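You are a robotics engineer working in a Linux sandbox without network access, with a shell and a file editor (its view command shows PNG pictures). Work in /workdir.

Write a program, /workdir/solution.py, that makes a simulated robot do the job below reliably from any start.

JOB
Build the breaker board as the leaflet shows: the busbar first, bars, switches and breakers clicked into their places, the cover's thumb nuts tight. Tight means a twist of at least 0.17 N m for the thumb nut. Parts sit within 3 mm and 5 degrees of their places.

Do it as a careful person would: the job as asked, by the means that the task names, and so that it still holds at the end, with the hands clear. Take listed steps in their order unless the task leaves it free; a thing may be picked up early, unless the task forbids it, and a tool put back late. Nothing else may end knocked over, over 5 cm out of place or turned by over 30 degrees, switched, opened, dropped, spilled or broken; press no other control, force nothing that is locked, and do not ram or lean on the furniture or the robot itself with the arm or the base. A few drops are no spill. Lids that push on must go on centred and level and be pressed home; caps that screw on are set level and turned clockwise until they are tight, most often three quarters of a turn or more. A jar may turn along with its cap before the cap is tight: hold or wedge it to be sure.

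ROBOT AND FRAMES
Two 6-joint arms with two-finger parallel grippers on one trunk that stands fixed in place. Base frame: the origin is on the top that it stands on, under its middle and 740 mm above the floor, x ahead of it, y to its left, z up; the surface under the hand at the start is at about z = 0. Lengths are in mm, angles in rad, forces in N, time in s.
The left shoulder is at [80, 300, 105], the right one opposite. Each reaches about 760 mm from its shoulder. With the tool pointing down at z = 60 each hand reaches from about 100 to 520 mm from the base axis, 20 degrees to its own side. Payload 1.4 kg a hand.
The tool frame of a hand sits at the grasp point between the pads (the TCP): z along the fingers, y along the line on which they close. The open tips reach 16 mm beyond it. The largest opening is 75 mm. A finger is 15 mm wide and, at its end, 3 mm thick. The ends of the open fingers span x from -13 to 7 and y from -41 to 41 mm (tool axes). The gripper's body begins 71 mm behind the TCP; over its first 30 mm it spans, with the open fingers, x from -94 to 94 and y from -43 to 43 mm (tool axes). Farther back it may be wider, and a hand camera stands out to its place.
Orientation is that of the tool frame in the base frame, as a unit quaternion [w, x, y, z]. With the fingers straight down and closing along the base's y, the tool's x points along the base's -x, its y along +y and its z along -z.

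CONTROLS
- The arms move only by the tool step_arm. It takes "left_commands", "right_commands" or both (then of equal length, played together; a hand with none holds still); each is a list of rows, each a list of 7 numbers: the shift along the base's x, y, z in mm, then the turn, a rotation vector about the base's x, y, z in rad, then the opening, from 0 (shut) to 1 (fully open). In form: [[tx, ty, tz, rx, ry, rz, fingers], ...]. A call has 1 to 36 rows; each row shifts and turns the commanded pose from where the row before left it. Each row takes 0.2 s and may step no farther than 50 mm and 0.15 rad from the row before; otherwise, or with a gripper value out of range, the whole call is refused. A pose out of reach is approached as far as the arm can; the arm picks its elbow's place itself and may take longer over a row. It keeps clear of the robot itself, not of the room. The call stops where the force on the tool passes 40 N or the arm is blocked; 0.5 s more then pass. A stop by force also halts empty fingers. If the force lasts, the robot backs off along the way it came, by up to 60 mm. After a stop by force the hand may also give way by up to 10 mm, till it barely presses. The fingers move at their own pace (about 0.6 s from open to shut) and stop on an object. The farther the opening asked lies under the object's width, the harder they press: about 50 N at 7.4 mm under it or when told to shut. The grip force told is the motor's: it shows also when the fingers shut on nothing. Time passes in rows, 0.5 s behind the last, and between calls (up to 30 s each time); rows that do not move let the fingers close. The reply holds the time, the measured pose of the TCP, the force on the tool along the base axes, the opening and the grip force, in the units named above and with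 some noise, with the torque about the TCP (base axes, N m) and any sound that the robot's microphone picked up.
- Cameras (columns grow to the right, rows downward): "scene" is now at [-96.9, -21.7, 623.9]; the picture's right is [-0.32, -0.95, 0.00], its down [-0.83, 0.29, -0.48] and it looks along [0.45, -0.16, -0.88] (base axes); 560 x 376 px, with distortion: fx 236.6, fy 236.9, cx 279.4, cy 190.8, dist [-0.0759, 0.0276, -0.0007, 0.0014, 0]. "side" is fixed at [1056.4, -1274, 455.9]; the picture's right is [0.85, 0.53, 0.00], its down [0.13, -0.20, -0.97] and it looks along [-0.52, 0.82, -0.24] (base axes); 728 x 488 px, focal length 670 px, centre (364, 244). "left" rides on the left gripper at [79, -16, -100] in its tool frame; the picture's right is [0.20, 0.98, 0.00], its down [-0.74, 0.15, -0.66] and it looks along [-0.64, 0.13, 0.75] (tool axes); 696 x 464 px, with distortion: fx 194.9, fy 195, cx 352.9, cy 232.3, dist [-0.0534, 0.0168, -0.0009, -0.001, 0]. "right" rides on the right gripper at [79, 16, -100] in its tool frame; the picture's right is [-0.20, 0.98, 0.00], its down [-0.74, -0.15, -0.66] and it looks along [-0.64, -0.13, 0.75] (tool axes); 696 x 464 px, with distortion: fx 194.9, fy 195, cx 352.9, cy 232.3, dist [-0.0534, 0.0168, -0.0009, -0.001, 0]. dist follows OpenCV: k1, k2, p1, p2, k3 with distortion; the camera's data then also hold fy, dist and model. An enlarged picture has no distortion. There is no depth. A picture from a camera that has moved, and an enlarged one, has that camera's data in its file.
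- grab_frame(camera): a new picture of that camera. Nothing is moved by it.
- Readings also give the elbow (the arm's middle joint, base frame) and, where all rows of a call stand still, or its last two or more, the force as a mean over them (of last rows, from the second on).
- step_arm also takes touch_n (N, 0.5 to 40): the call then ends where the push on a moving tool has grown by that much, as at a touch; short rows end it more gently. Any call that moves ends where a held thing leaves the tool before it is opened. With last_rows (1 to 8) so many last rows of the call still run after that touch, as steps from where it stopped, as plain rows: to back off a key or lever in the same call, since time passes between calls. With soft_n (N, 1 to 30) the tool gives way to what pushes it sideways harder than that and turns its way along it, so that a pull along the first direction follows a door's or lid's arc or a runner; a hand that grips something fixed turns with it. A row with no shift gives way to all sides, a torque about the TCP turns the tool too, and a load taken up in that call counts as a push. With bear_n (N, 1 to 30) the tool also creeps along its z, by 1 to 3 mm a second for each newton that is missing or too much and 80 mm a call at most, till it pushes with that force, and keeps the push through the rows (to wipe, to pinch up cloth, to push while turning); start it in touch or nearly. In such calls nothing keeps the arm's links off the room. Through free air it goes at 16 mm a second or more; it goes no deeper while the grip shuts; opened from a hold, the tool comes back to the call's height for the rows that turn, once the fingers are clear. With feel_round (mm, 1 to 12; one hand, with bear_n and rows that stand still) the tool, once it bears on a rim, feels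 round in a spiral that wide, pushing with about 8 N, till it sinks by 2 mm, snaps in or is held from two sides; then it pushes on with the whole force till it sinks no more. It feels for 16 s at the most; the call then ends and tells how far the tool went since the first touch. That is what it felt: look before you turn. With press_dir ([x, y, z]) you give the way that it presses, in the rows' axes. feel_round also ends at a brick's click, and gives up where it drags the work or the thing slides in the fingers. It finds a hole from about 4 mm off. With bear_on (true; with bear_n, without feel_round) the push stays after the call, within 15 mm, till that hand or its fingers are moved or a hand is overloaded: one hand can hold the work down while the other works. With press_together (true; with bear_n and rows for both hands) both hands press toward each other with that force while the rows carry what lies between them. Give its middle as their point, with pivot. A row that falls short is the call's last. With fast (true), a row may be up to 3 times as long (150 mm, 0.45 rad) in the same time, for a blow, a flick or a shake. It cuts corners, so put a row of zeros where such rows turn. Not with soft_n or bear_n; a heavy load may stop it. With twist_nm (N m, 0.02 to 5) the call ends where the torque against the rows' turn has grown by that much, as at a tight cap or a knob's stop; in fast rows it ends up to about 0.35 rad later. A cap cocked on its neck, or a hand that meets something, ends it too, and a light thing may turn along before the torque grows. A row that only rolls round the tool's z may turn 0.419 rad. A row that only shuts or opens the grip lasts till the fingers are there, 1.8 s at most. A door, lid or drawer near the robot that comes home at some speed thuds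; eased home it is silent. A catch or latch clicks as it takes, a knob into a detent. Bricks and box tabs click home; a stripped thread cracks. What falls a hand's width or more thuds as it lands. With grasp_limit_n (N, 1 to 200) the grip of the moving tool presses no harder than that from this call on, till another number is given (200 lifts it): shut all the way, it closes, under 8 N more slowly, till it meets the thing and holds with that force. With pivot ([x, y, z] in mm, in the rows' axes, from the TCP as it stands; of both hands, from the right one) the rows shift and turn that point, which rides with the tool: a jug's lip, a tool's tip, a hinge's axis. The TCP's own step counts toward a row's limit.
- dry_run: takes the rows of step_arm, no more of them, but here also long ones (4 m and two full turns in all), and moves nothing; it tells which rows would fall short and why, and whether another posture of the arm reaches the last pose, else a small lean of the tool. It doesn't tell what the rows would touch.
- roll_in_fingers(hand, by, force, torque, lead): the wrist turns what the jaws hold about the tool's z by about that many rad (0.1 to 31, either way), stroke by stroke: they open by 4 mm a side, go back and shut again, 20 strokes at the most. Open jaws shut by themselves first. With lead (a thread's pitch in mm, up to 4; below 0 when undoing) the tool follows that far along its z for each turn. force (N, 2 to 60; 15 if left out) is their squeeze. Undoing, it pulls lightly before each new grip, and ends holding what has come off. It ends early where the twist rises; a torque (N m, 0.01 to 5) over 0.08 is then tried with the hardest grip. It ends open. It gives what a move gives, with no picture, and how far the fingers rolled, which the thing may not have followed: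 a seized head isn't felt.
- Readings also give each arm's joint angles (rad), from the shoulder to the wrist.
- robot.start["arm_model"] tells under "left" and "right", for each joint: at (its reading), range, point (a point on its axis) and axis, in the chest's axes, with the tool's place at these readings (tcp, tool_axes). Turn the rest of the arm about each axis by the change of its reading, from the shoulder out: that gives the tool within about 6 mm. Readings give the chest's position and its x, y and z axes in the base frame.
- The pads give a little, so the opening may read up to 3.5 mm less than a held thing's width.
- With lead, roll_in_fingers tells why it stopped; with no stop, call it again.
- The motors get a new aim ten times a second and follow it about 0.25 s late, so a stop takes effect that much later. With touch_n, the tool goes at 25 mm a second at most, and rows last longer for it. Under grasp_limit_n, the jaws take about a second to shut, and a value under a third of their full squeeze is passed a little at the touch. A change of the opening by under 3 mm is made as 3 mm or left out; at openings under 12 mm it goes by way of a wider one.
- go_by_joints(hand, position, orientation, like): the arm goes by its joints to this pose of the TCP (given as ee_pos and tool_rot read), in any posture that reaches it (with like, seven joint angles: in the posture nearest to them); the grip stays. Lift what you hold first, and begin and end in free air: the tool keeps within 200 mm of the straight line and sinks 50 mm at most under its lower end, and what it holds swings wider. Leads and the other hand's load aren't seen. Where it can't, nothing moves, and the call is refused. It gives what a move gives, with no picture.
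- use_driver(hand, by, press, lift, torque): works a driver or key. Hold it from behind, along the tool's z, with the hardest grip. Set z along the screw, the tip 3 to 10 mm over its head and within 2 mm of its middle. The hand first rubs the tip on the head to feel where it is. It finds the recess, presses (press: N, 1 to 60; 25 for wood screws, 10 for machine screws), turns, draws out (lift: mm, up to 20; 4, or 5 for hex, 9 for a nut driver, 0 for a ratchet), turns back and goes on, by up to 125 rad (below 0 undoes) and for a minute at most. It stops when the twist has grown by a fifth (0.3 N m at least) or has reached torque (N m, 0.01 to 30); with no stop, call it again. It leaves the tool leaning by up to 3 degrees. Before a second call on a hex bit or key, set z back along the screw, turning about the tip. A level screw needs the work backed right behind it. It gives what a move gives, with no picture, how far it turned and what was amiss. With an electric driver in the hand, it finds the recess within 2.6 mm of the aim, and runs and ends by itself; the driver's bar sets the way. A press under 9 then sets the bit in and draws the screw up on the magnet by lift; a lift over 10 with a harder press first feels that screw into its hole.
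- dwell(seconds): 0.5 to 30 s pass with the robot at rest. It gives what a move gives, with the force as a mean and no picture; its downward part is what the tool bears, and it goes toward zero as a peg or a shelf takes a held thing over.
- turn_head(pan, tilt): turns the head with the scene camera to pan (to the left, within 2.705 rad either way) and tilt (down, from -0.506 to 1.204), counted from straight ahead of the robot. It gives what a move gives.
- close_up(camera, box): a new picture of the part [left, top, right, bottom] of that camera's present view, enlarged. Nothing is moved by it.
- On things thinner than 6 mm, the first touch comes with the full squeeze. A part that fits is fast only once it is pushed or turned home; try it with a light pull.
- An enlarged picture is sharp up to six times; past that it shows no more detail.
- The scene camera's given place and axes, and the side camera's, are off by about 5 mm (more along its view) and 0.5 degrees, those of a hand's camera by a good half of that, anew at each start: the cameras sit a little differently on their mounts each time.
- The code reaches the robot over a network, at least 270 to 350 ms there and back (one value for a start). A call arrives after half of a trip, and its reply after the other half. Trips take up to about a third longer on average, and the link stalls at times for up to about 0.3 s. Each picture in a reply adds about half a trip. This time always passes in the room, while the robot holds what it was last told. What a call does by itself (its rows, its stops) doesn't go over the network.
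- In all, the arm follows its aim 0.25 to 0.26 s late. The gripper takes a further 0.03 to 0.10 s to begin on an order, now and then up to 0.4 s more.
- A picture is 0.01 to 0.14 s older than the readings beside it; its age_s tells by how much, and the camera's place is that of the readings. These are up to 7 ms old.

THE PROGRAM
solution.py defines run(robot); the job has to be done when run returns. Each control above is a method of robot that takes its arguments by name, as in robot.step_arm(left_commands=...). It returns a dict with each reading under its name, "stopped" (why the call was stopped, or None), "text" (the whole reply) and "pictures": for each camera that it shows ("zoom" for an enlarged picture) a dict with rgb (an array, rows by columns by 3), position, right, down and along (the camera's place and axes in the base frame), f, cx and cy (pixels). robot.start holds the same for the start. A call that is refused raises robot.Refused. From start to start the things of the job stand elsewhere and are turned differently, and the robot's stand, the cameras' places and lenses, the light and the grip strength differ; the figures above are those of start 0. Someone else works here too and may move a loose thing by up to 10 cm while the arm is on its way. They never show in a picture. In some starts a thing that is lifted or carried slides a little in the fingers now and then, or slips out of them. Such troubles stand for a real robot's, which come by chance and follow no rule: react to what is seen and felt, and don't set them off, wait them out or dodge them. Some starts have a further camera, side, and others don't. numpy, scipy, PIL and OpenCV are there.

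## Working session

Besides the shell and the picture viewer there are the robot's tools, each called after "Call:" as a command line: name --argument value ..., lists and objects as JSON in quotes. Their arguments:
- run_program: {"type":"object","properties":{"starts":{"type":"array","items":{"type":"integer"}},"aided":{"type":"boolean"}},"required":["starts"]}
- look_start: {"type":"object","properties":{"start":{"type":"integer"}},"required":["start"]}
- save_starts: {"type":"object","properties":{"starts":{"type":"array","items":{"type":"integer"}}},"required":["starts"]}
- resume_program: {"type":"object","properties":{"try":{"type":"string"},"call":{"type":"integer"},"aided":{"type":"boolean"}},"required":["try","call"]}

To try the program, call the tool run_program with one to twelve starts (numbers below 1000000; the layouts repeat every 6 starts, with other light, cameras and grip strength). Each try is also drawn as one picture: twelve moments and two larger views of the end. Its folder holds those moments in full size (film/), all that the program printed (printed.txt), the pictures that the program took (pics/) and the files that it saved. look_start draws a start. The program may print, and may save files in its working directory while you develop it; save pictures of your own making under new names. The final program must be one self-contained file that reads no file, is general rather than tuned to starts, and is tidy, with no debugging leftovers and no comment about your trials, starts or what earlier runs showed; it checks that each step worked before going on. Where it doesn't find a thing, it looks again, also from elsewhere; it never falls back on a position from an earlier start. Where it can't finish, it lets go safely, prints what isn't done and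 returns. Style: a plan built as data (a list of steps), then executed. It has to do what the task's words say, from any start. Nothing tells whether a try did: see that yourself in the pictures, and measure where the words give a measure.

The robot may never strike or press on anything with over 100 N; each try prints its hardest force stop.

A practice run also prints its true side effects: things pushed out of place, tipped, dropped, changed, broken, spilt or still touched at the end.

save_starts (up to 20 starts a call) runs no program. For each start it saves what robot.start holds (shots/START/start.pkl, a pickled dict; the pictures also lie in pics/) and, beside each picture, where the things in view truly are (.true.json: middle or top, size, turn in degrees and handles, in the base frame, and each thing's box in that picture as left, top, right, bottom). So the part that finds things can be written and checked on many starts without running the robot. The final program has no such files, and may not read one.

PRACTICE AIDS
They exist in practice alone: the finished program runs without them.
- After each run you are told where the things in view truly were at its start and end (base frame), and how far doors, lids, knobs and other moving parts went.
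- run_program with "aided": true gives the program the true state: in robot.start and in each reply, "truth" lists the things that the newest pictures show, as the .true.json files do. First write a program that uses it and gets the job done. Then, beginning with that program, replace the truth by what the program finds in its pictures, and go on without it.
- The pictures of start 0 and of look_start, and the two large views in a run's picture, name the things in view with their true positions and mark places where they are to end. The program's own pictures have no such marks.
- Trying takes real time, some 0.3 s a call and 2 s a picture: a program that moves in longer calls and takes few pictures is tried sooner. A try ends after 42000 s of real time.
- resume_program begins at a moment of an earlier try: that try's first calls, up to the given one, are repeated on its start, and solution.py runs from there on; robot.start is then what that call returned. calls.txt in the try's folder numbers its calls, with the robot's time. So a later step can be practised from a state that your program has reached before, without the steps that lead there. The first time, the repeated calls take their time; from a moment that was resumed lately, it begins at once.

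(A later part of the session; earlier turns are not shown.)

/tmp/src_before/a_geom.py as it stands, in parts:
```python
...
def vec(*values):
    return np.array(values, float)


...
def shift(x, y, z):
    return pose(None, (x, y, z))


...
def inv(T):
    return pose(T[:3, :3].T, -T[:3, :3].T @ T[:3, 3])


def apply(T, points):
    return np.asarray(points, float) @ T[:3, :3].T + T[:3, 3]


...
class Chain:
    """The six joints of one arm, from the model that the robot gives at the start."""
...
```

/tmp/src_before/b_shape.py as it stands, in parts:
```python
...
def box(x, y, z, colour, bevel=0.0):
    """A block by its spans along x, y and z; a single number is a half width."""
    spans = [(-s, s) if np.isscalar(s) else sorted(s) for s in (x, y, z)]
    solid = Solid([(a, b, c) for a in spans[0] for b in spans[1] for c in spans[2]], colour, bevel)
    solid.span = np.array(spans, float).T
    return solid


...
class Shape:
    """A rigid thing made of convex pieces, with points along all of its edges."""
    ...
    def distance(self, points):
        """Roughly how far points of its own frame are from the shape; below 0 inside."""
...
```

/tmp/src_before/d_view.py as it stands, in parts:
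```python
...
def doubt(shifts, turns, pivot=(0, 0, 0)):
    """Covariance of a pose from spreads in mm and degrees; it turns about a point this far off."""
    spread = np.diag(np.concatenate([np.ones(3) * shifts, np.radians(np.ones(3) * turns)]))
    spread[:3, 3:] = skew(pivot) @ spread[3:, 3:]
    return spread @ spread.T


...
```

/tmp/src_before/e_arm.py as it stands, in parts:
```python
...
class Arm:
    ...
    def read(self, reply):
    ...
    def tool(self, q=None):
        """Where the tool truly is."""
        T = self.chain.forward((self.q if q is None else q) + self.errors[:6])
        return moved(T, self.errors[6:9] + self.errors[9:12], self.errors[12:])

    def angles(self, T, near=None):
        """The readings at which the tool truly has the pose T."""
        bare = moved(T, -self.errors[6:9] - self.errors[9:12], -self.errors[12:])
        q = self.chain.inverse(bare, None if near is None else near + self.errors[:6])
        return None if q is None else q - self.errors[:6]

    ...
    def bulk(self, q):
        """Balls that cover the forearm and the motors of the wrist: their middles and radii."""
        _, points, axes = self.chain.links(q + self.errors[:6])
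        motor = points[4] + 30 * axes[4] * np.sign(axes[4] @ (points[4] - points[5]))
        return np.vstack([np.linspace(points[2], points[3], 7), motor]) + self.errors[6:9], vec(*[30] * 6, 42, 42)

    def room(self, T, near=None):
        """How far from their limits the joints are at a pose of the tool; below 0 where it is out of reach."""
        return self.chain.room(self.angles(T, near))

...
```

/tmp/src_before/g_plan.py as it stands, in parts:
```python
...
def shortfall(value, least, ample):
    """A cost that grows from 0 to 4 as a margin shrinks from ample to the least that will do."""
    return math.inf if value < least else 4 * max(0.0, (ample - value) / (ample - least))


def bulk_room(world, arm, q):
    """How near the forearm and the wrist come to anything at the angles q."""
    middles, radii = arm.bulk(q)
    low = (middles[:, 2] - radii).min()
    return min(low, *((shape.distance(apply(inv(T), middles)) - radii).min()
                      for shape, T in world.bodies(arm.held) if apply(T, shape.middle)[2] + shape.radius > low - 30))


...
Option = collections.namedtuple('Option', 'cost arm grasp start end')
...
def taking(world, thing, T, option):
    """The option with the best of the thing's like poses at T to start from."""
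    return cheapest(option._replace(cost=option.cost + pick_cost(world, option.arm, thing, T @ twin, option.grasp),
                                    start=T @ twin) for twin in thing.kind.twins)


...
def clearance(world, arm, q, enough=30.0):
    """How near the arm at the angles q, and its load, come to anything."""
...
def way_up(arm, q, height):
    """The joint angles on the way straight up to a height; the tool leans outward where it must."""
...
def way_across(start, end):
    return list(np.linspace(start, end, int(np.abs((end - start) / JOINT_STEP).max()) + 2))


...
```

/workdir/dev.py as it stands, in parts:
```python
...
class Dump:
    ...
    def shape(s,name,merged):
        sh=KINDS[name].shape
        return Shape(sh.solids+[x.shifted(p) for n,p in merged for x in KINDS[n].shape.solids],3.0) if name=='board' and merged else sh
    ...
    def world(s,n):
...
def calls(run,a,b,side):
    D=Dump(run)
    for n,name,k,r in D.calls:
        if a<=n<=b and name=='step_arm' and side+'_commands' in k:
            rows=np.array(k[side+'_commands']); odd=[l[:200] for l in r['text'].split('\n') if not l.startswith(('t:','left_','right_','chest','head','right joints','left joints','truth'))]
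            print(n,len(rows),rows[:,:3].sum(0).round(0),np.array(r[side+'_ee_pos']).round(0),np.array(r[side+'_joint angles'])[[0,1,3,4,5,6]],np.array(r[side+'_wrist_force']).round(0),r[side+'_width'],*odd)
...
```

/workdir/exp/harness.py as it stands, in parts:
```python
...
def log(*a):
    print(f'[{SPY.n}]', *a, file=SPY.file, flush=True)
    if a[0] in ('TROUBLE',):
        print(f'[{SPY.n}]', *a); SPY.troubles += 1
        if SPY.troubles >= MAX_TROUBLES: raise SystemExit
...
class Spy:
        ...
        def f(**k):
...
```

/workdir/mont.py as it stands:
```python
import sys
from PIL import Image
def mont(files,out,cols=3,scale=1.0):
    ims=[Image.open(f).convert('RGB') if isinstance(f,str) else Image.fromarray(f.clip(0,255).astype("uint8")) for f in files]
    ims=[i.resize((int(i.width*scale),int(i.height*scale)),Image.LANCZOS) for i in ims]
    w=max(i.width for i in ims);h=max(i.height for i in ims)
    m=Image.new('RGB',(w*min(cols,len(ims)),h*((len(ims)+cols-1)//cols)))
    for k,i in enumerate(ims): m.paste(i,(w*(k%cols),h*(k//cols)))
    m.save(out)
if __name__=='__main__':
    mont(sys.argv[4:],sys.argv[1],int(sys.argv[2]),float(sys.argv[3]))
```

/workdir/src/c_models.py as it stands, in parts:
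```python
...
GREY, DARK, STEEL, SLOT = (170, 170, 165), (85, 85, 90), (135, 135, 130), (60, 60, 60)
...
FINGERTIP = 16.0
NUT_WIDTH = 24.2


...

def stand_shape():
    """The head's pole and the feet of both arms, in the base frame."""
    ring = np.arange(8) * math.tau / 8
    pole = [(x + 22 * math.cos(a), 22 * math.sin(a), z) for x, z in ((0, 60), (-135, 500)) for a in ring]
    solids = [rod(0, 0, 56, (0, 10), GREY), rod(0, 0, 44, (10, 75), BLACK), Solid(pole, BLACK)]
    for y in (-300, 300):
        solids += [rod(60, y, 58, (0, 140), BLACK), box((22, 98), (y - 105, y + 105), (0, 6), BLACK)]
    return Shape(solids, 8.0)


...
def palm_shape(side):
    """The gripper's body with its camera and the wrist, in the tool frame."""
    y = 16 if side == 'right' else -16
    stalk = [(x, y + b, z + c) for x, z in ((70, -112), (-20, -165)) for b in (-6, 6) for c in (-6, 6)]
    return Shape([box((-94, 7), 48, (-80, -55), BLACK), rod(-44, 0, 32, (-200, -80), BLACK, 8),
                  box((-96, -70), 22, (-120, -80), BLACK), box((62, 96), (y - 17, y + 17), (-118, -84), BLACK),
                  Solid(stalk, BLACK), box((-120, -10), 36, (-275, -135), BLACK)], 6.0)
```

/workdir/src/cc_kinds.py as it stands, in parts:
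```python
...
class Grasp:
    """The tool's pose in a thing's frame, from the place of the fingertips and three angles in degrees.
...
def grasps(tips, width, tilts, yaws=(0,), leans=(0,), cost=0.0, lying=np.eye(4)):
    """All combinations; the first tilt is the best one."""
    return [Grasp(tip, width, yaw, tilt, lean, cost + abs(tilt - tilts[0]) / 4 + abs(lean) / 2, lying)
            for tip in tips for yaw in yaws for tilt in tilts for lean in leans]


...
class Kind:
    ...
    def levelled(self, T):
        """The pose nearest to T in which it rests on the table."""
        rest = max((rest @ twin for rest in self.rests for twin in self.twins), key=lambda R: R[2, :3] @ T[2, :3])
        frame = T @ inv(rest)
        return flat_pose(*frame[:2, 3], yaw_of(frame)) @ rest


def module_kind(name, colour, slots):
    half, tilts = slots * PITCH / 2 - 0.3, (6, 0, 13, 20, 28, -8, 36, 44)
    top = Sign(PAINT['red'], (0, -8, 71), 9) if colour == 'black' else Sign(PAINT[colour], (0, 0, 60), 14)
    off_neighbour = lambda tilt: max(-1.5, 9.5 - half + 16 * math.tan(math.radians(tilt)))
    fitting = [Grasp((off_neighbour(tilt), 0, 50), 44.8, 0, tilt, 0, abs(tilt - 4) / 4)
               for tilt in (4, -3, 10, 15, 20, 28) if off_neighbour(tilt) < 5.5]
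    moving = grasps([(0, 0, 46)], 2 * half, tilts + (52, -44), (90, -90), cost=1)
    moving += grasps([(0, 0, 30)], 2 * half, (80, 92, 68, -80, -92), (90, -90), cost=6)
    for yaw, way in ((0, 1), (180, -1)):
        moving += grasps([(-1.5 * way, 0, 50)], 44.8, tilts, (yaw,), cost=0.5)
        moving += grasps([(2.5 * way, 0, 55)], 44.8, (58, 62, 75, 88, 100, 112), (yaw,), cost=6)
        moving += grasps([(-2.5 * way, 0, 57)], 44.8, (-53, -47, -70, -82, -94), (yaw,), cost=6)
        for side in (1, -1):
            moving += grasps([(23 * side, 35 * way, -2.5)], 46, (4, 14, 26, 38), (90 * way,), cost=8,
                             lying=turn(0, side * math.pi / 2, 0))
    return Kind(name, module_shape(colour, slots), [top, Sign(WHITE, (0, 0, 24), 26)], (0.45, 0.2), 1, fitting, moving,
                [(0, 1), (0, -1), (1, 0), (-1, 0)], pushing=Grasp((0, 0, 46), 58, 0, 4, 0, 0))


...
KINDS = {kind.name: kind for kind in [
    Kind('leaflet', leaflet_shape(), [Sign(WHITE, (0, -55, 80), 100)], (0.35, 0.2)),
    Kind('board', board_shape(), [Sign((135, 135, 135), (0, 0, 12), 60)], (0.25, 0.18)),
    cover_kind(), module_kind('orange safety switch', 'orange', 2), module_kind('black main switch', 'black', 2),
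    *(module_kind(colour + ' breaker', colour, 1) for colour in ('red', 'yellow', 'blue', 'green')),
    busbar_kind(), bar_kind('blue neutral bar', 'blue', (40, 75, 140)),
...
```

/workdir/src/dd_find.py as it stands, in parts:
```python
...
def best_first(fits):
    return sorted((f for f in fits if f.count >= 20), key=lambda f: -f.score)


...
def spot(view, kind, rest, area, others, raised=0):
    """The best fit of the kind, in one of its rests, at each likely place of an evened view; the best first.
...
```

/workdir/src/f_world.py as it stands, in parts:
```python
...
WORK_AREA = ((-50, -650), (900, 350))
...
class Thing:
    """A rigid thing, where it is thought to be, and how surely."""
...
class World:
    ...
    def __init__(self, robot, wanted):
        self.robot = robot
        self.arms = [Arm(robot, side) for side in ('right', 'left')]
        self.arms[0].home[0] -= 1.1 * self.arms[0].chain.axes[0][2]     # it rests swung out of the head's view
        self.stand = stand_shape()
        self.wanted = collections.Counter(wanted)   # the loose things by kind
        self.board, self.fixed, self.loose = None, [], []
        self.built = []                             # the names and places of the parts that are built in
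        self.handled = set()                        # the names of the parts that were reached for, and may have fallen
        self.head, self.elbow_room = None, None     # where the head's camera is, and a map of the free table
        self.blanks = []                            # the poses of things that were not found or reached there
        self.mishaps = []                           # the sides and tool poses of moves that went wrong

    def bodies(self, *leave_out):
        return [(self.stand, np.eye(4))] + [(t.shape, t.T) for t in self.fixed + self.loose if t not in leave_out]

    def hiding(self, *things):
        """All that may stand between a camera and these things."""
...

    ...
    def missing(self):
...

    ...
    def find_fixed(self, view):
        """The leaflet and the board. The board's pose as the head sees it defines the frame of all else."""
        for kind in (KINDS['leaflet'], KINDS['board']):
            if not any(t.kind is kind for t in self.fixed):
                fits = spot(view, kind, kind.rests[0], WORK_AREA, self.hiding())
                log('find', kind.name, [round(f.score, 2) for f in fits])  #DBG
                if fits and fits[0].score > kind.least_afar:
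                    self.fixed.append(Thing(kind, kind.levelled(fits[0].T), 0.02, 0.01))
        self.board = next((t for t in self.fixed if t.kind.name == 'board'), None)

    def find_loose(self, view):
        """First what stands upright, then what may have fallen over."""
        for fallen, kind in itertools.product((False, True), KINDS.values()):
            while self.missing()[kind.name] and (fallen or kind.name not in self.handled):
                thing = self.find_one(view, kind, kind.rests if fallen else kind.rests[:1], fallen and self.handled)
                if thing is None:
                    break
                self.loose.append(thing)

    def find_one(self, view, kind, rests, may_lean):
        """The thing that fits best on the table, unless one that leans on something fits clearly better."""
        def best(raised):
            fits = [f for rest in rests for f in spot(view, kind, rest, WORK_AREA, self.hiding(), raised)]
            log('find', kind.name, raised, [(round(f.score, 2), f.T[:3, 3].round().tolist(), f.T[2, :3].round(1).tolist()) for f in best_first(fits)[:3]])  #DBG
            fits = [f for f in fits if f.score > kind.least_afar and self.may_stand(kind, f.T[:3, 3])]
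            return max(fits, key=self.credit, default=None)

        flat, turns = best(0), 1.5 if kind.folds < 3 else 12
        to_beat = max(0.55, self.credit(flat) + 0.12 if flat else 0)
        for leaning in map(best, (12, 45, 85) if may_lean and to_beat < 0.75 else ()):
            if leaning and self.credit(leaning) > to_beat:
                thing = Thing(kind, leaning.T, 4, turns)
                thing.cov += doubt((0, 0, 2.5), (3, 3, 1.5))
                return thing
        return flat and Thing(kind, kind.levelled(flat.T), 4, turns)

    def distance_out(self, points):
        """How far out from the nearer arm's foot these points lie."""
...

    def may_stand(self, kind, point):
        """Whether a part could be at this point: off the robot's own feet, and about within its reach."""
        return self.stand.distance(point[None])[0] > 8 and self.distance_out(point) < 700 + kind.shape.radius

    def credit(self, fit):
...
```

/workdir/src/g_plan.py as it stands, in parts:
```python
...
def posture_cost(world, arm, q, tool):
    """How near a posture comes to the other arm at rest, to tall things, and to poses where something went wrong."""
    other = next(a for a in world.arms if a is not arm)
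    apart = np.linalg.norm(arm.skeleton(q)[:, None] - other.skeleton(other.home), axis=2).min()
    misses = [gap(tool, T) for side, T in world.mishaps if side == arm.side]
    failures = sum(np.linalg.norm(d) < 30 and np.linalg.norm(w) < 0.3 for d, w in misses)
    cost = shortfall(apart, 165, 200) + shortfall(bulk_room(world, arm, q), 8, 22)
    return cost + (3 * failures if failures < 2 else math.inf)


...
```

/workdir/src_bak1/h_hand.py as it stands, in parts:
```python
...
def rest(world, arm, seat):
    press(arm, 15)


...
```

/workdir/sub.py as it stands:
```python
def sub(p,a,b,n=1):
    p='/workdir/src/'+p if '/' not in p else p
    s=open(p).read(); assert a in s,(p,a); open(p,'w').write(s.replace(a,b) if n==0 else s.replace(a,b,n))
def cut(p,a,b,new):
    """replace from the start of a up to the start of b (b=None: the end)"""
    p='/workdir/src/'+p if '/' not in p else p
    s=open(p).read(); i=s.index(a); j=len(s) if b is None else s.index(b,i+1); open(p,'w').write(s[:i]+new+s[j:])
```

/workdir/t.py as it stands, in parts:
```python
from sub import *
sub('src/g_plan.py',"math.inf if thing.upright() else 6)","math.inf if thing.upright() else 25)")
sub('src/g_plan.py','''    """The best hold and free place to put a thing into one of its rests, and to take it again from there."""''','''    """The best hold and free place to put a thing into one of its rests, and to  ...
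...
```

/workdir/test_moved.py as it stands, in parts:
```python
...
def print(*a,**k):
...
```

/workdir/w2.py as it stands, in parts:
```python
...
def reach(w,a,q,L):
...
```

```bash
cd /workdir && cat src/b_shape.py | sed -n 1,163p; cat test_fall2.py
```

```text
# ---------------------------------------------------------------- shapes

TABLE = (100, 121, 140)
SHEEN = 100.0                                       # the grey that a glossy face takes on when seen nearly edge on


def finish(colour, shade=0.66, gloss=0.0):
    """A surface: its colour from above, the share of that which its upright faces keep, and their gloss."""
    return np.r_[colour, np.ones(3) * shade, gloss]


class Solid:
    """A convex piece: its planes, and its edges with the normals of the faces that meet there."""

    def __init__(self, corners, colour, bevel=0.0):
        self.corners, self.bevel = np.array(corners, float), bevel
        self.colour = finish(colour) if len(colour) == 3 else colour
        self.span = None
        hull = ConvexHull(self.corners)
        _, first = np.unique(hull.equations.round(4) + 0.0, axis=0, return_index=True)
        self.planes = hull.equations[first]
        self.edges = {}
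        for i, face in enumerate(hull.simplices):
            for k, j in enumerate(hull.neighbors[i]):
                n1, n2 = hull.equations[i, :3], hull.equations[j, :3]
                if n1 @ n2 < 0.9999:
                    self.edges[tuple(sorted(np.delete(face, k)))] = (n1, n2)

    def shifted(self, by):
        other = Solid(self.corners + by, self.colour, self.bevel)
        other.span = None if self.span is None else self.span + by
        return other

    def edge_points(self, spacing):
        """Rows of point, direction, the two normals and the bevel."""
        rows = []
        for (i, j), (n1, n2) in sorted(self.edges.items()):
            a, b = self.corners[i], self.corners[j]
            length = np.linalg.norm(b - a)
            if length > 1.2:
                count = max(1, round(length / spacing))
                rest = [*(b - a) / length, *n1, *n2, self.bevel]
                rows += [[*(a + (b - a) * (k + 0.5) / count), *rest] for k in range(count)]
        return rows


def box(x, y, z, colour, bevel=0.0):
    """A block by its spans along x, y and z; a single number is a half width."""
    spans = [(-s, s) if np.isscalar(s) else sorted(s) for s in (x, y, z)]
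    solid = Solid([(a, b, c) for a in spans[0] for b in spans[1] for c in spans[2]], colour, bevel)
    solid.span = np.array(spans, float).T
    return solid


def rod(x, y, radius, z, colour, sides=12):
    """An upright cylinder."""
    angles = np.arange(sides) * math.tau / sides
    return Solid([(x + radius * math.cos(a), y + radius * math.sin(a), h) for a in angles for h in z], colour)


class Shape:
    """A rigid thing made of convex pieces, with points along all of its edges."""

    def __init__(self, solids, spacing):
        self.solids, boxes = solids, [s for s in solids if s.span is not None]
        self.spacing = spacing
        self.hulls = [s for s in solids if s.span is None]
        self.boxes = np.array([s.span for s in boxes]).reshape(-1, 2, 3)
        self.colours = np.array([s.colour for s in boxes + self.hulls], float)
        self.edges = np.array([row for s in solids for row in s.edge_points(spacing)])
        corners = np.concatenate([s.corners for s in solids])
        points = np.concatenate([corners, self.edges[:, :3]])
        self.skin = points[np.unique((points / 4).round(), axis=0, return_index=True)[1]]
        self.low, self.high = corners.min(0), corners.max(0)
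        self.middle = (self.low + self.high) / 2
        self.radius = np.linalg.norm(self.high - self.low) / 2

    def outline(self, eye):
        """Sharp corners, seen points and directions of the edges that face an eye at this place."""
        p, along, n1, n2, bevel = np.split(self.edges, [3, 6, 9, 12], axis=1)
        f1, f2 = (((eye - p) * n).sum(1, keepdims=True) for n in (n1, n2))
        out = np.where((f1 > 0) & (f2 > 0), n1 + n2, np.abs(f2) * n1 + np.abs(f1) * n2)
        out /= np.linalg.norm(out, axis=1, keepdims=True) + 1e-9
        facing = ((f1 > 0) | (f2 > 0))[:, 0]
        return p[facing], (p + bevel * (out - n1 - n2))[facing], along[facing]

    def cast(self, eye, rays):
        """For each ray: how far it goes, and the colour and the normal that it meets."""
        rays = np.where(np.abs(rays) < 1e-9, 1e-9, rays)
        reach, which = np.full(len(rays), np.inf), np.zeros(len(rays), int)
        normal, rows = np.zeros((len(rays), 3)), np.arange(len(rays))
        if len(self.boxes):
            a, b = ((self.boxes[None, :, k] - eye) / rays[:, None] for k in (0, 1))
            entry = np.minimum(a, b)
            near, far = entry.max(2), np.maximum(a, b).min(2)
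            near[(near > far) | (near < 0)] = np.inf
            which = near.argmin(1)
            reach = near[rows, which]
            face = entry[rows, which].argmax(1)
            normal[rows, face] = -np.sign(rays[rows, face])
        for k, hull in enumerate(self.hulls):
            rate = rays @ hull.planes[:, :3].T + 1e-12
            cross = -(hull.planes[:, :3] @ eye + hull.planes[:, 3]) / rate
            entry = np.where(rate < 0, cross, -np.inf)
            near, far = entry.max(1), np.where(rate > 0, cross, np.inf).min(1)
            hit = (near > 0) & (near < far) & (near < reach)
            reach[hit], which[hit] = near[hit], len(self.boxes) + k
            normal[hit] = hull.planes[entry[hit].argmax(1), :3]
        return reach, self.colours[which], normal

    def distance(self, points):
        """Roughly how far points of its own frame are from the shape; below 0 inside."""
        least = np.full(len(points), np.inf)
        if len(self.boxes):
            out = np.maximum(self.boxes[None, :, 0] - points[:, None], points[:, None] - self.boxes[None, :, 1])
            least = (np.linalg.norm(np.maximum(out, 0), axis=2) + np.minimum(out.max(2), 0)).min(1)
        for hull in self.hulls:
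            least = np.minimum(least, (points @ hull.planes[:, :3].T + hull.planes[:, 3]).max(1))
        return least


def cast(bodies, eye, rays):
    """Distance, shaded colour, normal and body (-1: the table) that each ray meets."""
    reach = np.full(len(rays), 5000.0)
    colour = np.tile(finish(TABLE), (len(rays), 1))
    normal = np.tile(vec(0, 0, 1), (len(rays), 1))
    owner = np.full(len(rays), -1)
    for k, (shape, T) in enumerate(bodies):
        to_middle = apply(T, shape.middle) - eye
        near = np.flatnonzero(to_middle @ to_middle - (rays @ to_middle) ** 2 < shape.radius ** 2)
        if len(near):
            t, c, n = shape.cast(apply(inv(T), eye), rays[near] @ T[:3, :3])
            hit = t < reach[near]
            i = near[hit]
            reach[i], colour[i], normal[i], owner[i] = t[hit], c[hit], n[hit] @ T[:3, :3].T, k
    upright = 1 - np.maximum(normal[:, 2:], 0)
    sheen = np.minimum(1, colour[:, 6:] * (1 - np.abs((normal * rays).sum(1, keepdims=True))) ** 5) * upright
    shaded = colour[:, :3] * (1 - (1 - colour[:, 3:6]) * upright)
    return reach, shaded + sheen * (SHEEN - shaded), normal, owner


def in_sight(points, eye, bodies):
    """Which of the points the bodies do not hide."""
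    far = np.linalg.norm(points - eye, axis=1)
    return cast(bodies, eye, (points - eye) / far[:, None])[0] > far - 1


def height_of(shape, T):
    return apply(T, shape.skin)[:, 2].min()


def separation(a, A, b, B, enough):
    """The least distance between two posed shapes; anything over 'enough' is as good."""
    if np.linalg.norm(apply(A, a.middle) - apply(B, b.middle)) > a.radius + b.radius + enough:
        return enough
    for one, other, T in ((a, b, inv(B) @ A), (b, a, inv(A) @ B)):
        points = apply(T, one.skin)
        near = ((points > other.low - enough) & (points < other.high + enough)).all(1)
        if near.any():
            enough = min(enough, other.distance(points[near]).min())
    return enough
"""kinematic rehearsal of the recovery from a fallen part: python3 test_fall.py first last"""
exec(open('/workdir/dev.py').read())
import sys,time
LOG=[]
def log(*a): LOG.append(' '.join(map(str,a)))
def checkpoint(s): pass
def describe(o):
    G = o.grasp.T; return f'{o.arm.side} cost {o.cost:.1f} tip {apply(G,(0,0,16)).round()} tilt {np.degrees(np.arccos(-G[2,2])):.0f} w {o.grasp.width:.0f}'
FRICTION=FRICTION*0
def play(s,aims,grips=None,rest=1,free=True,**o):
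    s.q=np.array(aims[-1]); s.stopped=False; s.force=np.zeros(3); s.lag=np.zeros(6)
    if grips: s.grip=grips[-1]
    s.opening=s.grip if s.grip>0 else CUR[0].width
    if s.held: s.held.T=s.tool()@s.held.in_hand
Arm.play=play; Arm.snap=lambda s,*a,**k:[None,None]; Arm.settle=lambda s,*a,**k:True; Arm.relax=lambda s:None
Arm.dip=lambda s,d,p=0:s.slide(moved(s.tool(),-(d-3)*UP))
World.sight=lambda *a,**k:True; World.sight_held=lambda *a,**k:True
way_round=lambda *a:1
CUR=[None]; _take=take
def take(w,t,o): CUR[0]=o.grasp; return _take(w,t,o)
way_it_lies=lambda v,k,T,o:T
def install(w,arm,step,seat):
    arm.slide(seat@inv(arm.held.in_hand)); leave_on_board(arm,seat); let_go(arm,TIGHT_PLAY)
look=check_seat=press_home=look_round=lambda *a:None
print=lambda *a,_p=print,**k: None if str(a[0]).startswith("Setback") else _p(*a,**k)
class R: Refused=KeyError
dumps={}; STEPS=eval(sys.argv[2])
def case(k):
    rng=np.random.default_rng(k); s=61+k%6+(k%6==5)*0; run=f'040_start{s}'
    if run not in dumps: dumps.clear(); dumps[run]=Dump(run)
    D=dumps[run]; i=int(rng.choice(STEPS)); n=int([l for l in open(D.dir+'/log.txt') if f'STEP {i} ' in l][0].split(']')[0][1:])
    w=D.world(n); w.robot=R; w.head=vec(-97,-22,624); w.mishaps=[]; w.blanks=[]; w.handled=set()
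    for a in w.arms: a.q=a.home.copy(); a.lag=np.zeros(6)
    for t in w.loose: t.hemmed_in=False
    t=[t for t in w.loose if t.kind.name==PLAN[i].part]; t=t[int(rng.integers(len(t)))]
    while True:
        rest=t.kind.rests[rng.integers(1,len(t.kind.rests))]
        T=flat_pose(*(t.T[:2,3]+rng.normal(0,25,2)),rng.uniform(0,7))@rest
        if nearness(t.shape,T,w.bodies(t),5)>1 and w.elbow_room[int((T[1,3]+650)/10),int((T[0,3]+50)/10)]>20: break
    t.T=T; LOG.clear(); t0=time.time()
    w.loose=[x for x in w.loose if x is t or x.kind is not t.kind or True]
    steps=[j for j in range(i,14) if PLAN[j].part==PLAN[i].part]
    why=None
    for j in steps: why=why or persist(w,carry_out,PLAN[j])
    why=why or persist(w,withdraw)
    tr=[l for l in LOG if l.startswith('TROUBLE')]
    print(k,'L',s%6,PLAN[i].part[:6],T[:2,3].round(),T[2,:3].round(),'moves',sum(l.startswith('MOVE') for l in LOG),'detours',[l.split()[1:] for l in LOG if 'detour' in l],'low spare',[l.split('spare')[1].split()[0] for l in LOG if 'spare' in l and float(l.split('spare')[1].split()[0])<-3][:4],'FAIL' if why else 'ok',dict(collections.Counter(l[8:] for l in tr)),f'{time.time()-t0:.0f}s',flush=True)
    return w
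if __name__=='__main__':
    ks=eval(sys.argv[1])
    for k in sorted(ks,key=lambda k:k%6):
        case(k)
        if len(sys.argv)>3: print('\n'.join(re.sub(r'\s+',' ',l) for l in LOG if not l.startswith(('  at','  in h','  put'))))
```

```bash
cd /workdir && cat > w3.py <<'E'
exec(open('dev.py').read())
D=Dump('061_start132'); w=D.world(942); w.head=vec(-97,-22,624)
print([(t.kind.name,t.T[:3,3].round(),t.T[2,:3].round(1)) for t in w.loose])
w.mishaps=[]
th=[t for t in w.loose if t.kind.name=='green breaker'][0]
a=w.arms[1]
hs=[taking(w,th,th.T,Option(g.cost,arm,g,None,None)) for g in th.kind.moving for arm in w.arms]
for h in sorted(filter(None,hs),key=lambda h:h.cost)[:8]:
    a=h.arm; tool=h.start@h.grasp.T@shift(0,0,-45); q=a.angles(tool)
    print(a.side,round(h.cost,1),tool[:3,3].round(),tool[:3,2].round(2),q.round(2), 'clear',round(clearance(w,a,q)))
    up=way_up(a,q,200)
    if up:
        print('   up',[round(clearance(w,a,x)) for x in up]); print('   across',[round(clearance(w,a,x)) for x in way_across(up[-1],way_up(a,a.home,200)[-1])][::3])
print(w.arms[1].home)
E
python3 w3.py 2>&1 | sed 's/np.float64//g'
```

```text
[]
Traceback (most recent call last):
  File "/workdir/w3.py", line 5, in <module>
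    th=[t for t in w.loose if t.kind.name=='green breaker'][0]
       ~~~~~~~~~~~~~~~~~~~~~~~~~~~~~~~~~~~~~~~~~~~~~~~~~~~~^^^
IndexError: list index out of range
```

```bash
cd /workdir && sed -i 's/D.world(942)/D.world(902)/' w3.py && python3 w3.py 2>&1 | sed 's/np.float64//g'
```

```text
[('cover', array([ 646., -319.,    0.]), array([0., 0., 1.])), ('blue breaker', array([ 118., -115.,    0.]), array([0., 0., 1.])), ('blue breaker', array([214., 182.,   0.]), array([0., 0., 1.])), ('thumb nut', array([ 287., -289.,    0.]), array([0., 0., 1.])), ('thumb nut', array([ 353., -294.,    0.]), array([0., 0., 1.])), ('yellow breaker', array([137., 131.,   9.]), array([1., 0., 0.])), ('green breaker', array([127., 131.,  29.]), array([1. , 0.1, 0.1]))]
left 7.4 [ 45. 126.  86.] [ 0.45  0.09 -0.89] [ 2.22 -0.04  2.18  1.3   1.9  -0.84] clear 22
   up [22, 18, 16, 30, 30, 30, 30]
   across [30, 30, 30, 11, 2, 26, 30, 30, 30, 30, 30, 30, 30, 30, 30, 30, 30, 30]
left 10.0 [ 38. 126.  81.] [ 0.65  0.07 -0.76] [ 2.34  0.17  2.15  1.35  2.01 -0.66] clear 25
left 10.2 [ 55. 125.  91.] [ 0.25  0.09 -0.96] [ 1.62 -0.32  2.2   1.31  1.84  1.67] clear 30
   up [30, 30, 30, 30, 30, 30, 30]
   across [30, 30, 30, 30, 30, 30, 30, 30, 30, 30, 30, 30]
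left 10.4 [110.  95.  86.] [-0.1   0.03 -1.  ] [ 1.32 -0.06  2.03  1.15  1.5  -0.19] clear 30
   up [30, 30, 30, 30, 30, 30, 30]
   across [30, 30, 30, 30, 30, 30, 30, 30, 30, 30]
left 11.0 [ 49. 126.  88.] [ 0.38  0.09 -0.92] [ 2.16 -0.09  2.19  1.29  1.86 -0.91] clear 10
   up [10, 7, 5, 16, 30, 30, 30]
   across [30, 30, 24, 10, 25, 30, 30, 30, 30, 30, 30, 30, 30, 30, 30, 30, 30]
left 11.6 [ 32. 127.  75.] [ 0.75  0.06 -0.66] [ 2.4   0.31  2.13  1.38  2.06 -0.55] clear 23
left 13.2 [ 68. 125.  92.] [ 0.04  0.1  -0.99] [ 1.36 -0.31  2.2   1.27  1.65  1.41] clear 30
   up [30, 30, 30, 30, 30, 30, 30]
   across [30, 30, 30, 30, 30, 30, 30, 30, 30]
left 13.5 [110. 106.  85.] [-0.09 -0.15 -0.98] [ 1.28 -0.26  2.18  1.03  1.46 -0.22] clear 27
   up [27, 30, 30, 30, 30, 30, 30]
   across [30, 30, 30, 30, 30, 30, 30, 30, 30]
[0.01 0.44 1.33 1.38 1.56 0.02]
```

```bash
cd /workdir && ./lg 061 133 370 448 'truth|find|match' | head -30; cat > w4.py <<'E'
exec(open('dev.py').read())
calls('061_start133',388,394,'left')
D=Dump('061_start133'); w=D.world(30); L=[t for t in w.fixed if t.kind.name=='leaflet'][0]; a=w.arms[1]
for n,name,k,r in D.calls:
    if n in(390,442):
        q=np.array(r['left_joint angles'])[Chain.USED]; sk=palm_shape('left').skin; P=apply(a.tool(q),sk); i=(P@vec(.707,.707,0)).argmax(); print(sk[i],P[i],P[i]@vec(.707,.707,0))
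E
python3 w4.py
```

```text
[375] at grasp [-0. 0.8 -0.5 0. 0.3 -0.1] [-0.1 1.4 0.5] 
[379] in hand [3.8 2.3 -0. 0.1 -0.2 -3.1] 46.2 
[379] travel left [332. 70. 52.] height 120 spare 0.4 margins [2. 22.] 
[379] travel left [332. 70. 52.] height 120 spare 0.4 margins [2. 22.] 
[384] put down [1. 0.4 1. -0.1 -0.2 0.6] [-1.9 0.9 0.1] 
[389] MOVE red breaker [290.8 69.4] left cost 17.9 tip [2. 0. 55.] tilt 58 lean 0 w 45 [370. -20.] 
[389] travel left [337. 143. 58.] height 200 spare 1.0 margins [13. 22.] 
[397] at grasp [-0.7 0.3 0.3 -0.1 -0.3 0. ] [0.8 0.5 0.2] 
[401] in hand [-1.8 -0.7 -1. -0.5 1. 0.1] 44.4 
[401] travel left [367. -10. 92.] height 170 spare 1.0 margins [21. 20.] 
[404] DROPPED red breaker [-124. 127. 123.] 
[404] TROUBLE practice: let go 
[406] travel left [383. 216. 121.] height 200 spare 1.0 margins [17. 11.] 
[418] STEP 5 red breaker t=699 
[418] MOVE red breaker [327. 2.8] left cost 12.2 tip [3. -35. 23.] tilt 90 lean 0 w 46 [290.4 68.6] 
[418] travel left [317. 40. 67.] height 170 spare 1.0 margins [9. 22.] 
[427] at grasp [-0.2 -0.1 0.6 -0.2 -0.1 0.1] [-1.6 -0.4 0.7] 
[431] in hand [0.1 -1.5 0.1 0.2 -0.3 0.8] 46.2 
[431] travel left [330. 71. 51.] height 120 spare 1.0 margins [7. 22.] 
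[436] put down [1.4 2.3 0.5 0.1 -0.1 1.5] [-2.2 1.4 1.1] 
[441] MOVE red breaker [289.1 70.4] left cost 13.8 tip [2. 0. 55.] tilt 58 lean 0 w 45 [340. 10.] 
[441] travel left [336. 144. 58.] height 200 spare 1.0 margins [12. 22.] 
390 32 [  1.  78. -13.] [347. 150.  63.] [0.12 0.45 1.73 1.21 1.07 1.11] [-0.  0.  1.] 62.4
393 4 [ -9.  -9. -21.] [339. 142.  42.] [0.15 0.45 1.81 1.11 1.07 1.13] [1. 0. 0.] 62.4
[-120.  -36. -275.] [500.95 345.88 233.82] 598.7104152281173
[-120.  -36. -275.] [498.5  346.26 231.59] 597.2432803949661
```

```bash
cd /workdir && cat > p1.py <<'E'
from sub import sub
sub('src/f_world.py','''        self.stand = stand_shape()
''','''        self.room = [(stand_shape(), np.eye(4))]    # what is there besides the things of the job
''')
sub('src/f_world.py','''        return [(self.stand, np.eye(4))] + [(t.shape''','''        return self.room + [(t.shape''')
sub('src/f_world.py','''        self.board = next((t for t in self.fixed if t.kind.name == 'board'), None)

    def find_loose(self, view):
        """First what stands upright, then what may have fallen over."""
        for fallen, kind in itertools.product((False, True), KINDS.values()):
            while self.missing()[kind.name] and (fallen or kind.name not in self.handled):
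                thing = self.find_one(view, kind, kind.rests if fallen else kind.rests[:1], fallen and self.handled)
                if thing is None:
                    break
                self.loose.append(thing)

    def find_one(self, view, kind, rests, may_lean):
        """The thing that fits best on the table, unless one that leans on something fits clearly better."""
        def best(raised):
            fits = [f for rest in rests for f in spot(view, kind, rest, WORK_AREA, self.hiding(), raised)]
            log('find', kind.name, raised, [(round(f.score, 2), f.T[:3, 3].round().tolist(), f.T[2, :3].round(1).tolist()) for f in best_first(fits)[:3]])  #DBG
            fits = [f for f in fits if f.score > kind.least_afar and self.may_stand(kind, f.T[:3, 3])]
            return max(fits, key=self.credit, default=None)

        flat, turns = best(0), 1.5 if kind.folds < 3 else 12
        to_beat = max(0.55, self.credit(flat) + 0.12 if flat else 0)
        for leaning in map(best, (12, 45, 85) if may_lean and to_beat < 0.75 else ()):
            if leaning and self.credit(leaning) > to_beat:
                thing = Thing(kind, leaning.T, 4, turns)
                thing.cov += doubt((0, 0, 2.5), (3, 3, 1.5))
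                return thing
        return flat and Thing(kind, kind.levelled(flat.T), 4, turns)
''','''        found = {thing.kind.name: thing for thing in self.fixed}
        self.board = found.get('board')
        if 'leaflet' in found:
            self.room[1:] = [self.wall_behind(found['leaflet'])]

    def wall_behind(self, thing):
        """A wall behind a thing, as near as it could be: just beyond that and the arms at rest."""
        wrists = [apply(inv(thing.T), arm.bulk(arm.home)[0])[:, 1].max() + WRIST_RADIUS for arm in self.arms]
        return wall_shape(), thing.T @ shift(0, max(thing.shape.high[1], *wrists) + 15, 0)

    def find_loose(self, view):
        """First what stands upright, kind by kind; then what may have fallen over, the clearest match first."""
        for kind in KINDS.values():
            while self.missing()[kind.name] and kind.name not in self.handled:
                if not self.add_best(view, [(kind, kind.rests[0])], False):
                    break
        while self.missing():
            kinds = [KINDS[name] for name in self.missing()]
            if not self.add_best(view, [(kind, rest) for kind in kinds for rest in kind.rests], bool(self.handled)):
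                break

    def best_match(self, view, sought, raised):
        """The credit, the kind and the pose of the best match for these kinds and rests; a credit of 0 if none."""
        fits = [(kind, f) for kind, rest in sought for f in spot(view, kind, rest, WORK_AREA, self.hiding(), raised)]
        log('find', raised, [(k.name[:7], round(float(f.score), 2), f.T[:3, 3].round().tolist(), f.T[2, :3].round(1).tolist()) for k, f in sorted(fits, key=lambda p: -p[1].score)[:3]])  #DBG
        matches = [(self.credit(fit), kind, fit.T) for kind, fit in fits
                   if fit.score > kind.least_afar and self.may_stand(kind, fit.T[:3, 3])]
        return max(matches, key=lambda match: match[0], default=(0, None, None))

    def add_best(self, view, sought, may_lean):
        """Notes the thing that fits best on the table, unless one that leans on something fits clearly better."""
        credit, kind, T = self.best_match(view, sought, 0)
        to_beat, leans = max(0.55, credit + 0.12), False
        for raised in (12, 45, 85) if may_lean and to_beat < 0.75 else ():
            match = self.best_match(view, sought, raised)
            if match[0] > to_beat:
                (credit, kind, T), leans = match, True
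                break
        if kind:
            thing = Thing(kind, T if leans else kind.levelled(T), 4, 1.5 if kind.folds < 3 else 12)
            thing.cov += leans * doubt((0, 0, 2.5), (3, 3, 1.5))
            self.loose.append(thing)
        return bool(kind)
''')
sub('src/f_world.py','''        """Whether a part could be at this point: off the robot's own feet, and about within its reach."""
        return self.stand.distance(point[None])[0] > 8 and self.distance_out(point) < 700 + kind.shape.radius
''','''        """Whether a part could be at this point: off the robot's own feet, and about within its reach."""
        return self.room[0][0].distance(point[None])[0] > 8 and self.distance_out(point) < 700 + kind.shape.radius
''')
sub('src/e_arm.py','''vec(*[30] * 6, 42, 42)''','''np.r_[[30] * 6, [WRIST_RADIUS] * 2]''')
sub('src/c_models.py','''NUT_WIDTH = 24.2
''','''WRIST_RADIUS = 42.0
NUT_WIDTH = 24.2
''')
sub('src/c_models.py','''def stand_shape():''','''def wall_shape():
    return Shape([box(1000, (0, 300), (0, 700), GREY)], 200.0)


def stand_shape():''')
sub('src/cc_kinds.py','''    moving += grasps([(0, 0, 30)], 2 * half, (80, 92, 68, -80, -92), (90, -90), cost=6)
''','''    moving += grasps([(0, 0, 30)], 2 * half, (80, 92, 68, -80, -92), (90, -90), cost=6)
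    moving += grasps([(0, 0, 30)], 2 * half, (112, 128), (90, -90), cost=6)
    moving += grasps([(0, 0, 30)], 2 * half, (-112, -128), (90, -90), cost=8)
''')
sub('src/cc_kinds.py','''                [(0, 1), (0, -1), (1, 0), (-1, 0)], pushing=Grasp((0, 0, 46), 58, 0, 4, 0, 0))''','''                [(0, 1), (0, -1), (1, 0), (-1, 0), (1.49, 0), (-1.49, 0), (-1.82, 0)],
                pushing=Grasp((0, 0, 46), 58, 0, 4, 0, 0))''')
sub('src/g_plan.py','''    cost = shortfall(apart, 165, 200) + shortfall(bulk_room(world, arm, q), 8, 22)
''','''    cost = shortfall(apart, 165, 200) + shortfall(bulk_room(world, arm, q), 8, 22) + shortfall(-abs(q[0]), -2.6, -1.75)
''')
sub('src/g_plan.py','''    """How near a posture comes to the other arm at rest, to tall things, and to poses where something went wrong."""''','''    """How near a posture comes to the other arm, to tall things, to facing back, and to where something went wrong."""''')
E
PYTHONPATH=. python3 p1.py; grep -n "\.stand\b" src/*.py dev.py test_*.py exp/harness.py exp/rebuild.py; grep -n "rest'" exp/harness.py | head; grep -n "def grasps" -A4 src/cc_kinds.py
```

```text
27:        st = copy.deepcopy(saved['states'][n]); w = s.w; s.n = n; w.elbow_room = saved['elbow_room']; w.__dict__.update(st['rest']); things = []
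29:def grasps(tips, width, tilts, yaws=(0,), leans=(0,), cost=0.0, lying=np.eye(4)):
30-    """All combinations; the first tilt is the best one."""
31-    return [Grasp(tip, width, yaw, tilt, lean, cost + abs(tilt - tilts[0]) / 4 + abs(lean) / 2, lying)
32-            for tip in tips for yaw in yaws for tilt in tilts for lean in leans]
33-
```

```bash
cd /workdir && cat > p2.py <<'E'
from sub import sub
sub('src/f_world.py','''        self.room = [(stand_shape(), np.eye(4))]    # what is there besides the things of the job
''','''        self.stand, self.walls = stand_shape(), []
''')
sub('src/f_world.py','''        return self.room + [(t.shape, t.T) for t in self.fixed + self.loose if t not in leave_out]''','''        things = [(t.shape, t.T) for t in self.fixed + self.loose if t not in leave_out]
        return [(self.stand, np.eye(4)), *self.walls, *things]''')
sub('src/f_world.py','''self.room[1:] = [''','''self.walls = [''')
sub('src/f_world.py','''self.room[0][0].distance''','''self.stand.distance''')
sub('./dev.py','''        return w
def pano2''','''        w.walls=[w.wall_behind(t) for t in w.fixed if t.kind.name=='leaflet']
        return w
def pano2''')
E
PYTHONPATH=. python3 p2.py; sed -n 1,80p exp/harness.py | cut -c1-220; cat test_moved.py | head -40
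```

```text
# ================================================================ dev harness
import pickle, copy, glob, traceback, time, os
np.set_printoptions(precision=1, suppress=True, linewidth=200)
SPY = None
def d6(A, B):
    D = inv(A) @ B; return np.r_[D[:3, 3], np.degrees(rotvec_of(D[:3, :3]))].round(1)
def log(*a):
    print(f'[{SPY.n}]', *a, file=SPY.file, flush=True)
    if a[0] in ('TROUBLE',):
        print(f'[{SPY.n}]', *a); SPY.troubles += 1
        if SPY.troubles >= MAX_TROUBLES: raise SystemExit
def describe(o):
    G = o.grasp.T; return f'{o.arm.side} cost {o.cost:.1f} tip {apply(G,(0,0,16)).round()} tilt {np.degrees(np.arccos(-G[2,2])):.0f} lean {np.degrees(o.grasp.lean):.0f} w {o.grasp.width:.0f}'
def checkpoint(step): log('STEP', PLAN.index(step), step.part, f't={SPY.t:.0f}')
class Spy:
    def __init__(s, robot):
        s.r = robot; s.start = robot.start; s.Refused = robot.Refused; s.n = 0; s.w = None; s.states = {}; s.calls = []; s.matches = []; s.merged = []; s.t = 0; s.pics = 0; s.troubles = 0; s.seen = set()
        s.file = open('log.txt', 'w')
    def state(s):
        w = s.w; things = w.fixed + w.loose
        return copy.deepcopy(dict(arms=[{a: b for a, b in x.__dict__.items() if a not in ('robot', 'chain', 'held', 'grasp')} | {'graspv': x.grasp and x.grasp.__dict__} | {'heldi': things.index(x.held) if x.held in thing
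            things=[{a: b for a, b in t.__dict__.items() if a not in ('kind', 'shape')} | {'name': t.kind.name, 'fixed': t in w.fixed} for t in things], merged=s.merged,
            rest={a: b for a, b in w.__dict__.items() if a not in ('robot', 'arms', 'stand', 'board', 'fixed', 'loose', 'elbow_room')}))
    def restore(s, saved, n):
        st = copy.deepcopy(saved['states'][n]); w = s.w; s.n = n; w.elbow_room = saved['elbow_room']; w.__dict__.update(st['rest']); things = []
        for d in st['things']:
            t = Thing(KINDS[d.pop('name')], d['T'], 1, 1); (w.fixed if d.pop('fixed') else w.loose).append(t); t.__dict__.update(d); things.append(t)
        w.board = next((t for t in w.fixed if t.kind.name == 'board'), None); s.merged = st['merged']
        if s.merged: w.board.shape = Shape(w.board.shape.solids + [x.shifted(p) for name, p in s.merged for x in KINDS[name].shape.solids], 3.0)
        for a, d in zip(w.arms, st['arms']):
            i = d.pop('heldi'); g = d.pop('graspv', None); a.grasp = Grasp((0, 0, 0), 0, 0, 0, 0, 0); a.grasp.__dict__.update(g or {}); a.__dict__.update(d); a.held = None if i is None else things[i]
    def __getattr__(s, name):
        def f(**k):
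            if s.w: s.states[s.n] = s.state()
            try: r = getattr(s.r, name)(**k)
            except s.r.Refused as e:
                log('REFUSED', name, e); raise
            s.n += 1; s.t = r.get('t', s.t)
            for p in r.get('pictures', {}).values(): s.pics += 1; p['tag'] = s.pics
            s.calls.append((s.n, name, k, {a: b for a, b in r.items() if a != 'pictures'}))
            for u in r.get('truth') or []:
                key = (u['name'], tuple(np.round(u['centre'])), round(u['yaw']))
                if key not in s.seen: s.seen.add(key); log('      truth', u['name'], u['centre'], u['yaw'], {k: v for k, v in u.items() if k not in ('name', 'centre', 'yaw', 'box', 'size', 'handles')} or '')
            if r.get('stopped') or r.get('heard') or name in ('roll_in_fingers',):
                log('   !', name, r.get('stopped'), [l for l in r['text'].split('\n') if not l.startswith(('t:', 'left_', 'right_', 'chest', 'head', 'right joints', 'left joints', 'truth'))])
            return r
        return f
    def save(s):
        s.states[s.n] = s.state()
        pickle.dump(dict(states=s.states, calls=s.calls, matches=s.matches, elbow_room=s.w.elbow_room, start={k: v for k, v in s.start.items()}, pics=s.pics), open('dump.pkl', 'wb'))
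_build_in, _match, _view_init = World.build_in, World.match, View.__init__
def build_in(w, thing, place, merge):
    if merge: SPY.merged.append((thing.kind.name, place))
    _build_in(w, thing, place, merge)
def match(w, views, thing, cov, *a, **k):
    prior = thing.T; fit = _match(w, views, thing, cov, *a, **k)
    SPY.matches.append(dict(n=SPY.n, name=thing.kind.name, views=[(v.tag, v.T) for v in views], prior=prior, cov=cov, fit=fit and (fit.T, fit.score), merged=list(SPY.merged),
        others=[(t.kind.name, t.T) for t in w.fixed + w.loose if t is not thing], arms=[(x.side, x.opening, x.tool()) for x in w.arms]))
    return fit
def view_init(v, picture, T=None): _view_init(v, picture, T); v.tag = picture.get('tag')
World.build_in, World.match, View.__init__ = build_in, match, view_init
RESUME, RESUMES, MAX_TROUBLES = None, [], 12
def main(world):
    why = None if RESUME else persist(world, prepare)
    for step in PLAN[max(0, len(world.built) - 1):]:
        why = why or persist(world, carry_out, step)
    persist(world, withdraw)
    print('why', why)
def run(robot):
    global SPY, RESUME
    SPY = Spy(robot); t0 = time.time(); c0 = time.process_time()
    for run_, n_ in RESUMES if robot.start['t'] > 0 else ():
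        saved = pickle.load(open(glob.glob(f'/workdir/runs/{run_}*/dump.pkl')[0], 'rb'))
        if any(c[0] == n_ and abs(c[3].get('t', -9) - robot.start['t']) < 0.6 for c in saved['calls']): RESUME = (run_, n_); SPY.start = saved['start']; break
    SPY.w = w = World(SPY, [step.part for step in PLAN])
    if RESUME: SPY.restore(saved, RESUME[1])
    try: main(w)
    except SystemExit: pass
"""kinematic rehearsal: a part is moved by up to 10 cm just before its step. python3 test_moved.py "range(..)" "steps" [v]"""
src=open('/workdir/test_fall.py').read(); exec(src[:src.index('def case(k)')])
RUNS=['047_start114','047_start115','043_start86','043_start87','047_start112','047_start113']
def case(k,steps):
    rng=np.random.default_rng(k); run=RUNS[k%6]
    if run not in dumps: dumps.clear(); dumps[run]=Dump(run)
    D=dumps[run]; i=int(rng.choice(steps)); n=int([l for l in open(D.dir+'/log.txt') if f'STEP {i} ' in l][0].split(']')[0][1:])
    w=D.world(n); w.robot=R; w.head=vec(-97,-22,624); w.mishaps=[]; w.blanks=[]
    for a in w.arms: a.q=a.home.copy(); a.lag=np.zeros(6)
    for t in w.loose: t.hemmed_in=False
    ts=[t for t in w.loose if t.kind.name==PLAN[i].part]; t=ts[int(rng.integers(len(ts)))]
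    if i==11 and rng.random()<.3: t=[t for t in w.loose if t.kind.name=='thumb nut'][int(rng.integers(2))]
    while True:
        a=rng.uniform(0,7); d=rng.uniform(40,100)*vec(np.cos(a),np.sin(a))
        T=flat_pose(*(t.T[:2,3]+d),yaw_of(t.T)+rng.uniform(-.35,.35))
        if nearness(t.shape,T,w.bodies(t),15)>10 and w.elbow_room[int((T[1,3]+650)/10),int((T[0,3]+50)/10)]>40: break
    t.T=T; LOG.clear(); t0=time.time(); why=None
    for j in [j for j in range(i,14) if PLAN[j].part==PLAN[i].part]: why=why or persist(w,carry_out,PLAN[j])
    why=why or persist(w,withdraw)
    tr=[l for l in LOG if l.startswith('TROUBLE')]
    print(k,'L',k%6,PLAN[i].part[:9],'moved',t.kind.name[:9],T[:2,3].round(),round(np.degrees(yaw_of(T))),'out',round(w.distance_out(T[:3,3])),'moves',sum(l.startswith('MOVE') for l in LOG),'FAIL' if why else 'ok',dict(collections.Counter(l[8:] for l in tr)) or '',f'{time.time()-t0:.0f}s',flush=True)
_print=print
def print(*a,**k):
    if not str(a[0]).startswith('Setback'): _print(*a,**k)
for k in sorted(eval(sys.argv[1]),key=lambda k:k%6):
    case(k,eval(sys.argv[2]))
    if len(sys.argv)>3: print('\n'.join(re.sub(r'\s+',' ',l) for l in LOG if not l.startswith(('  at','  in h','  put'))))
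```

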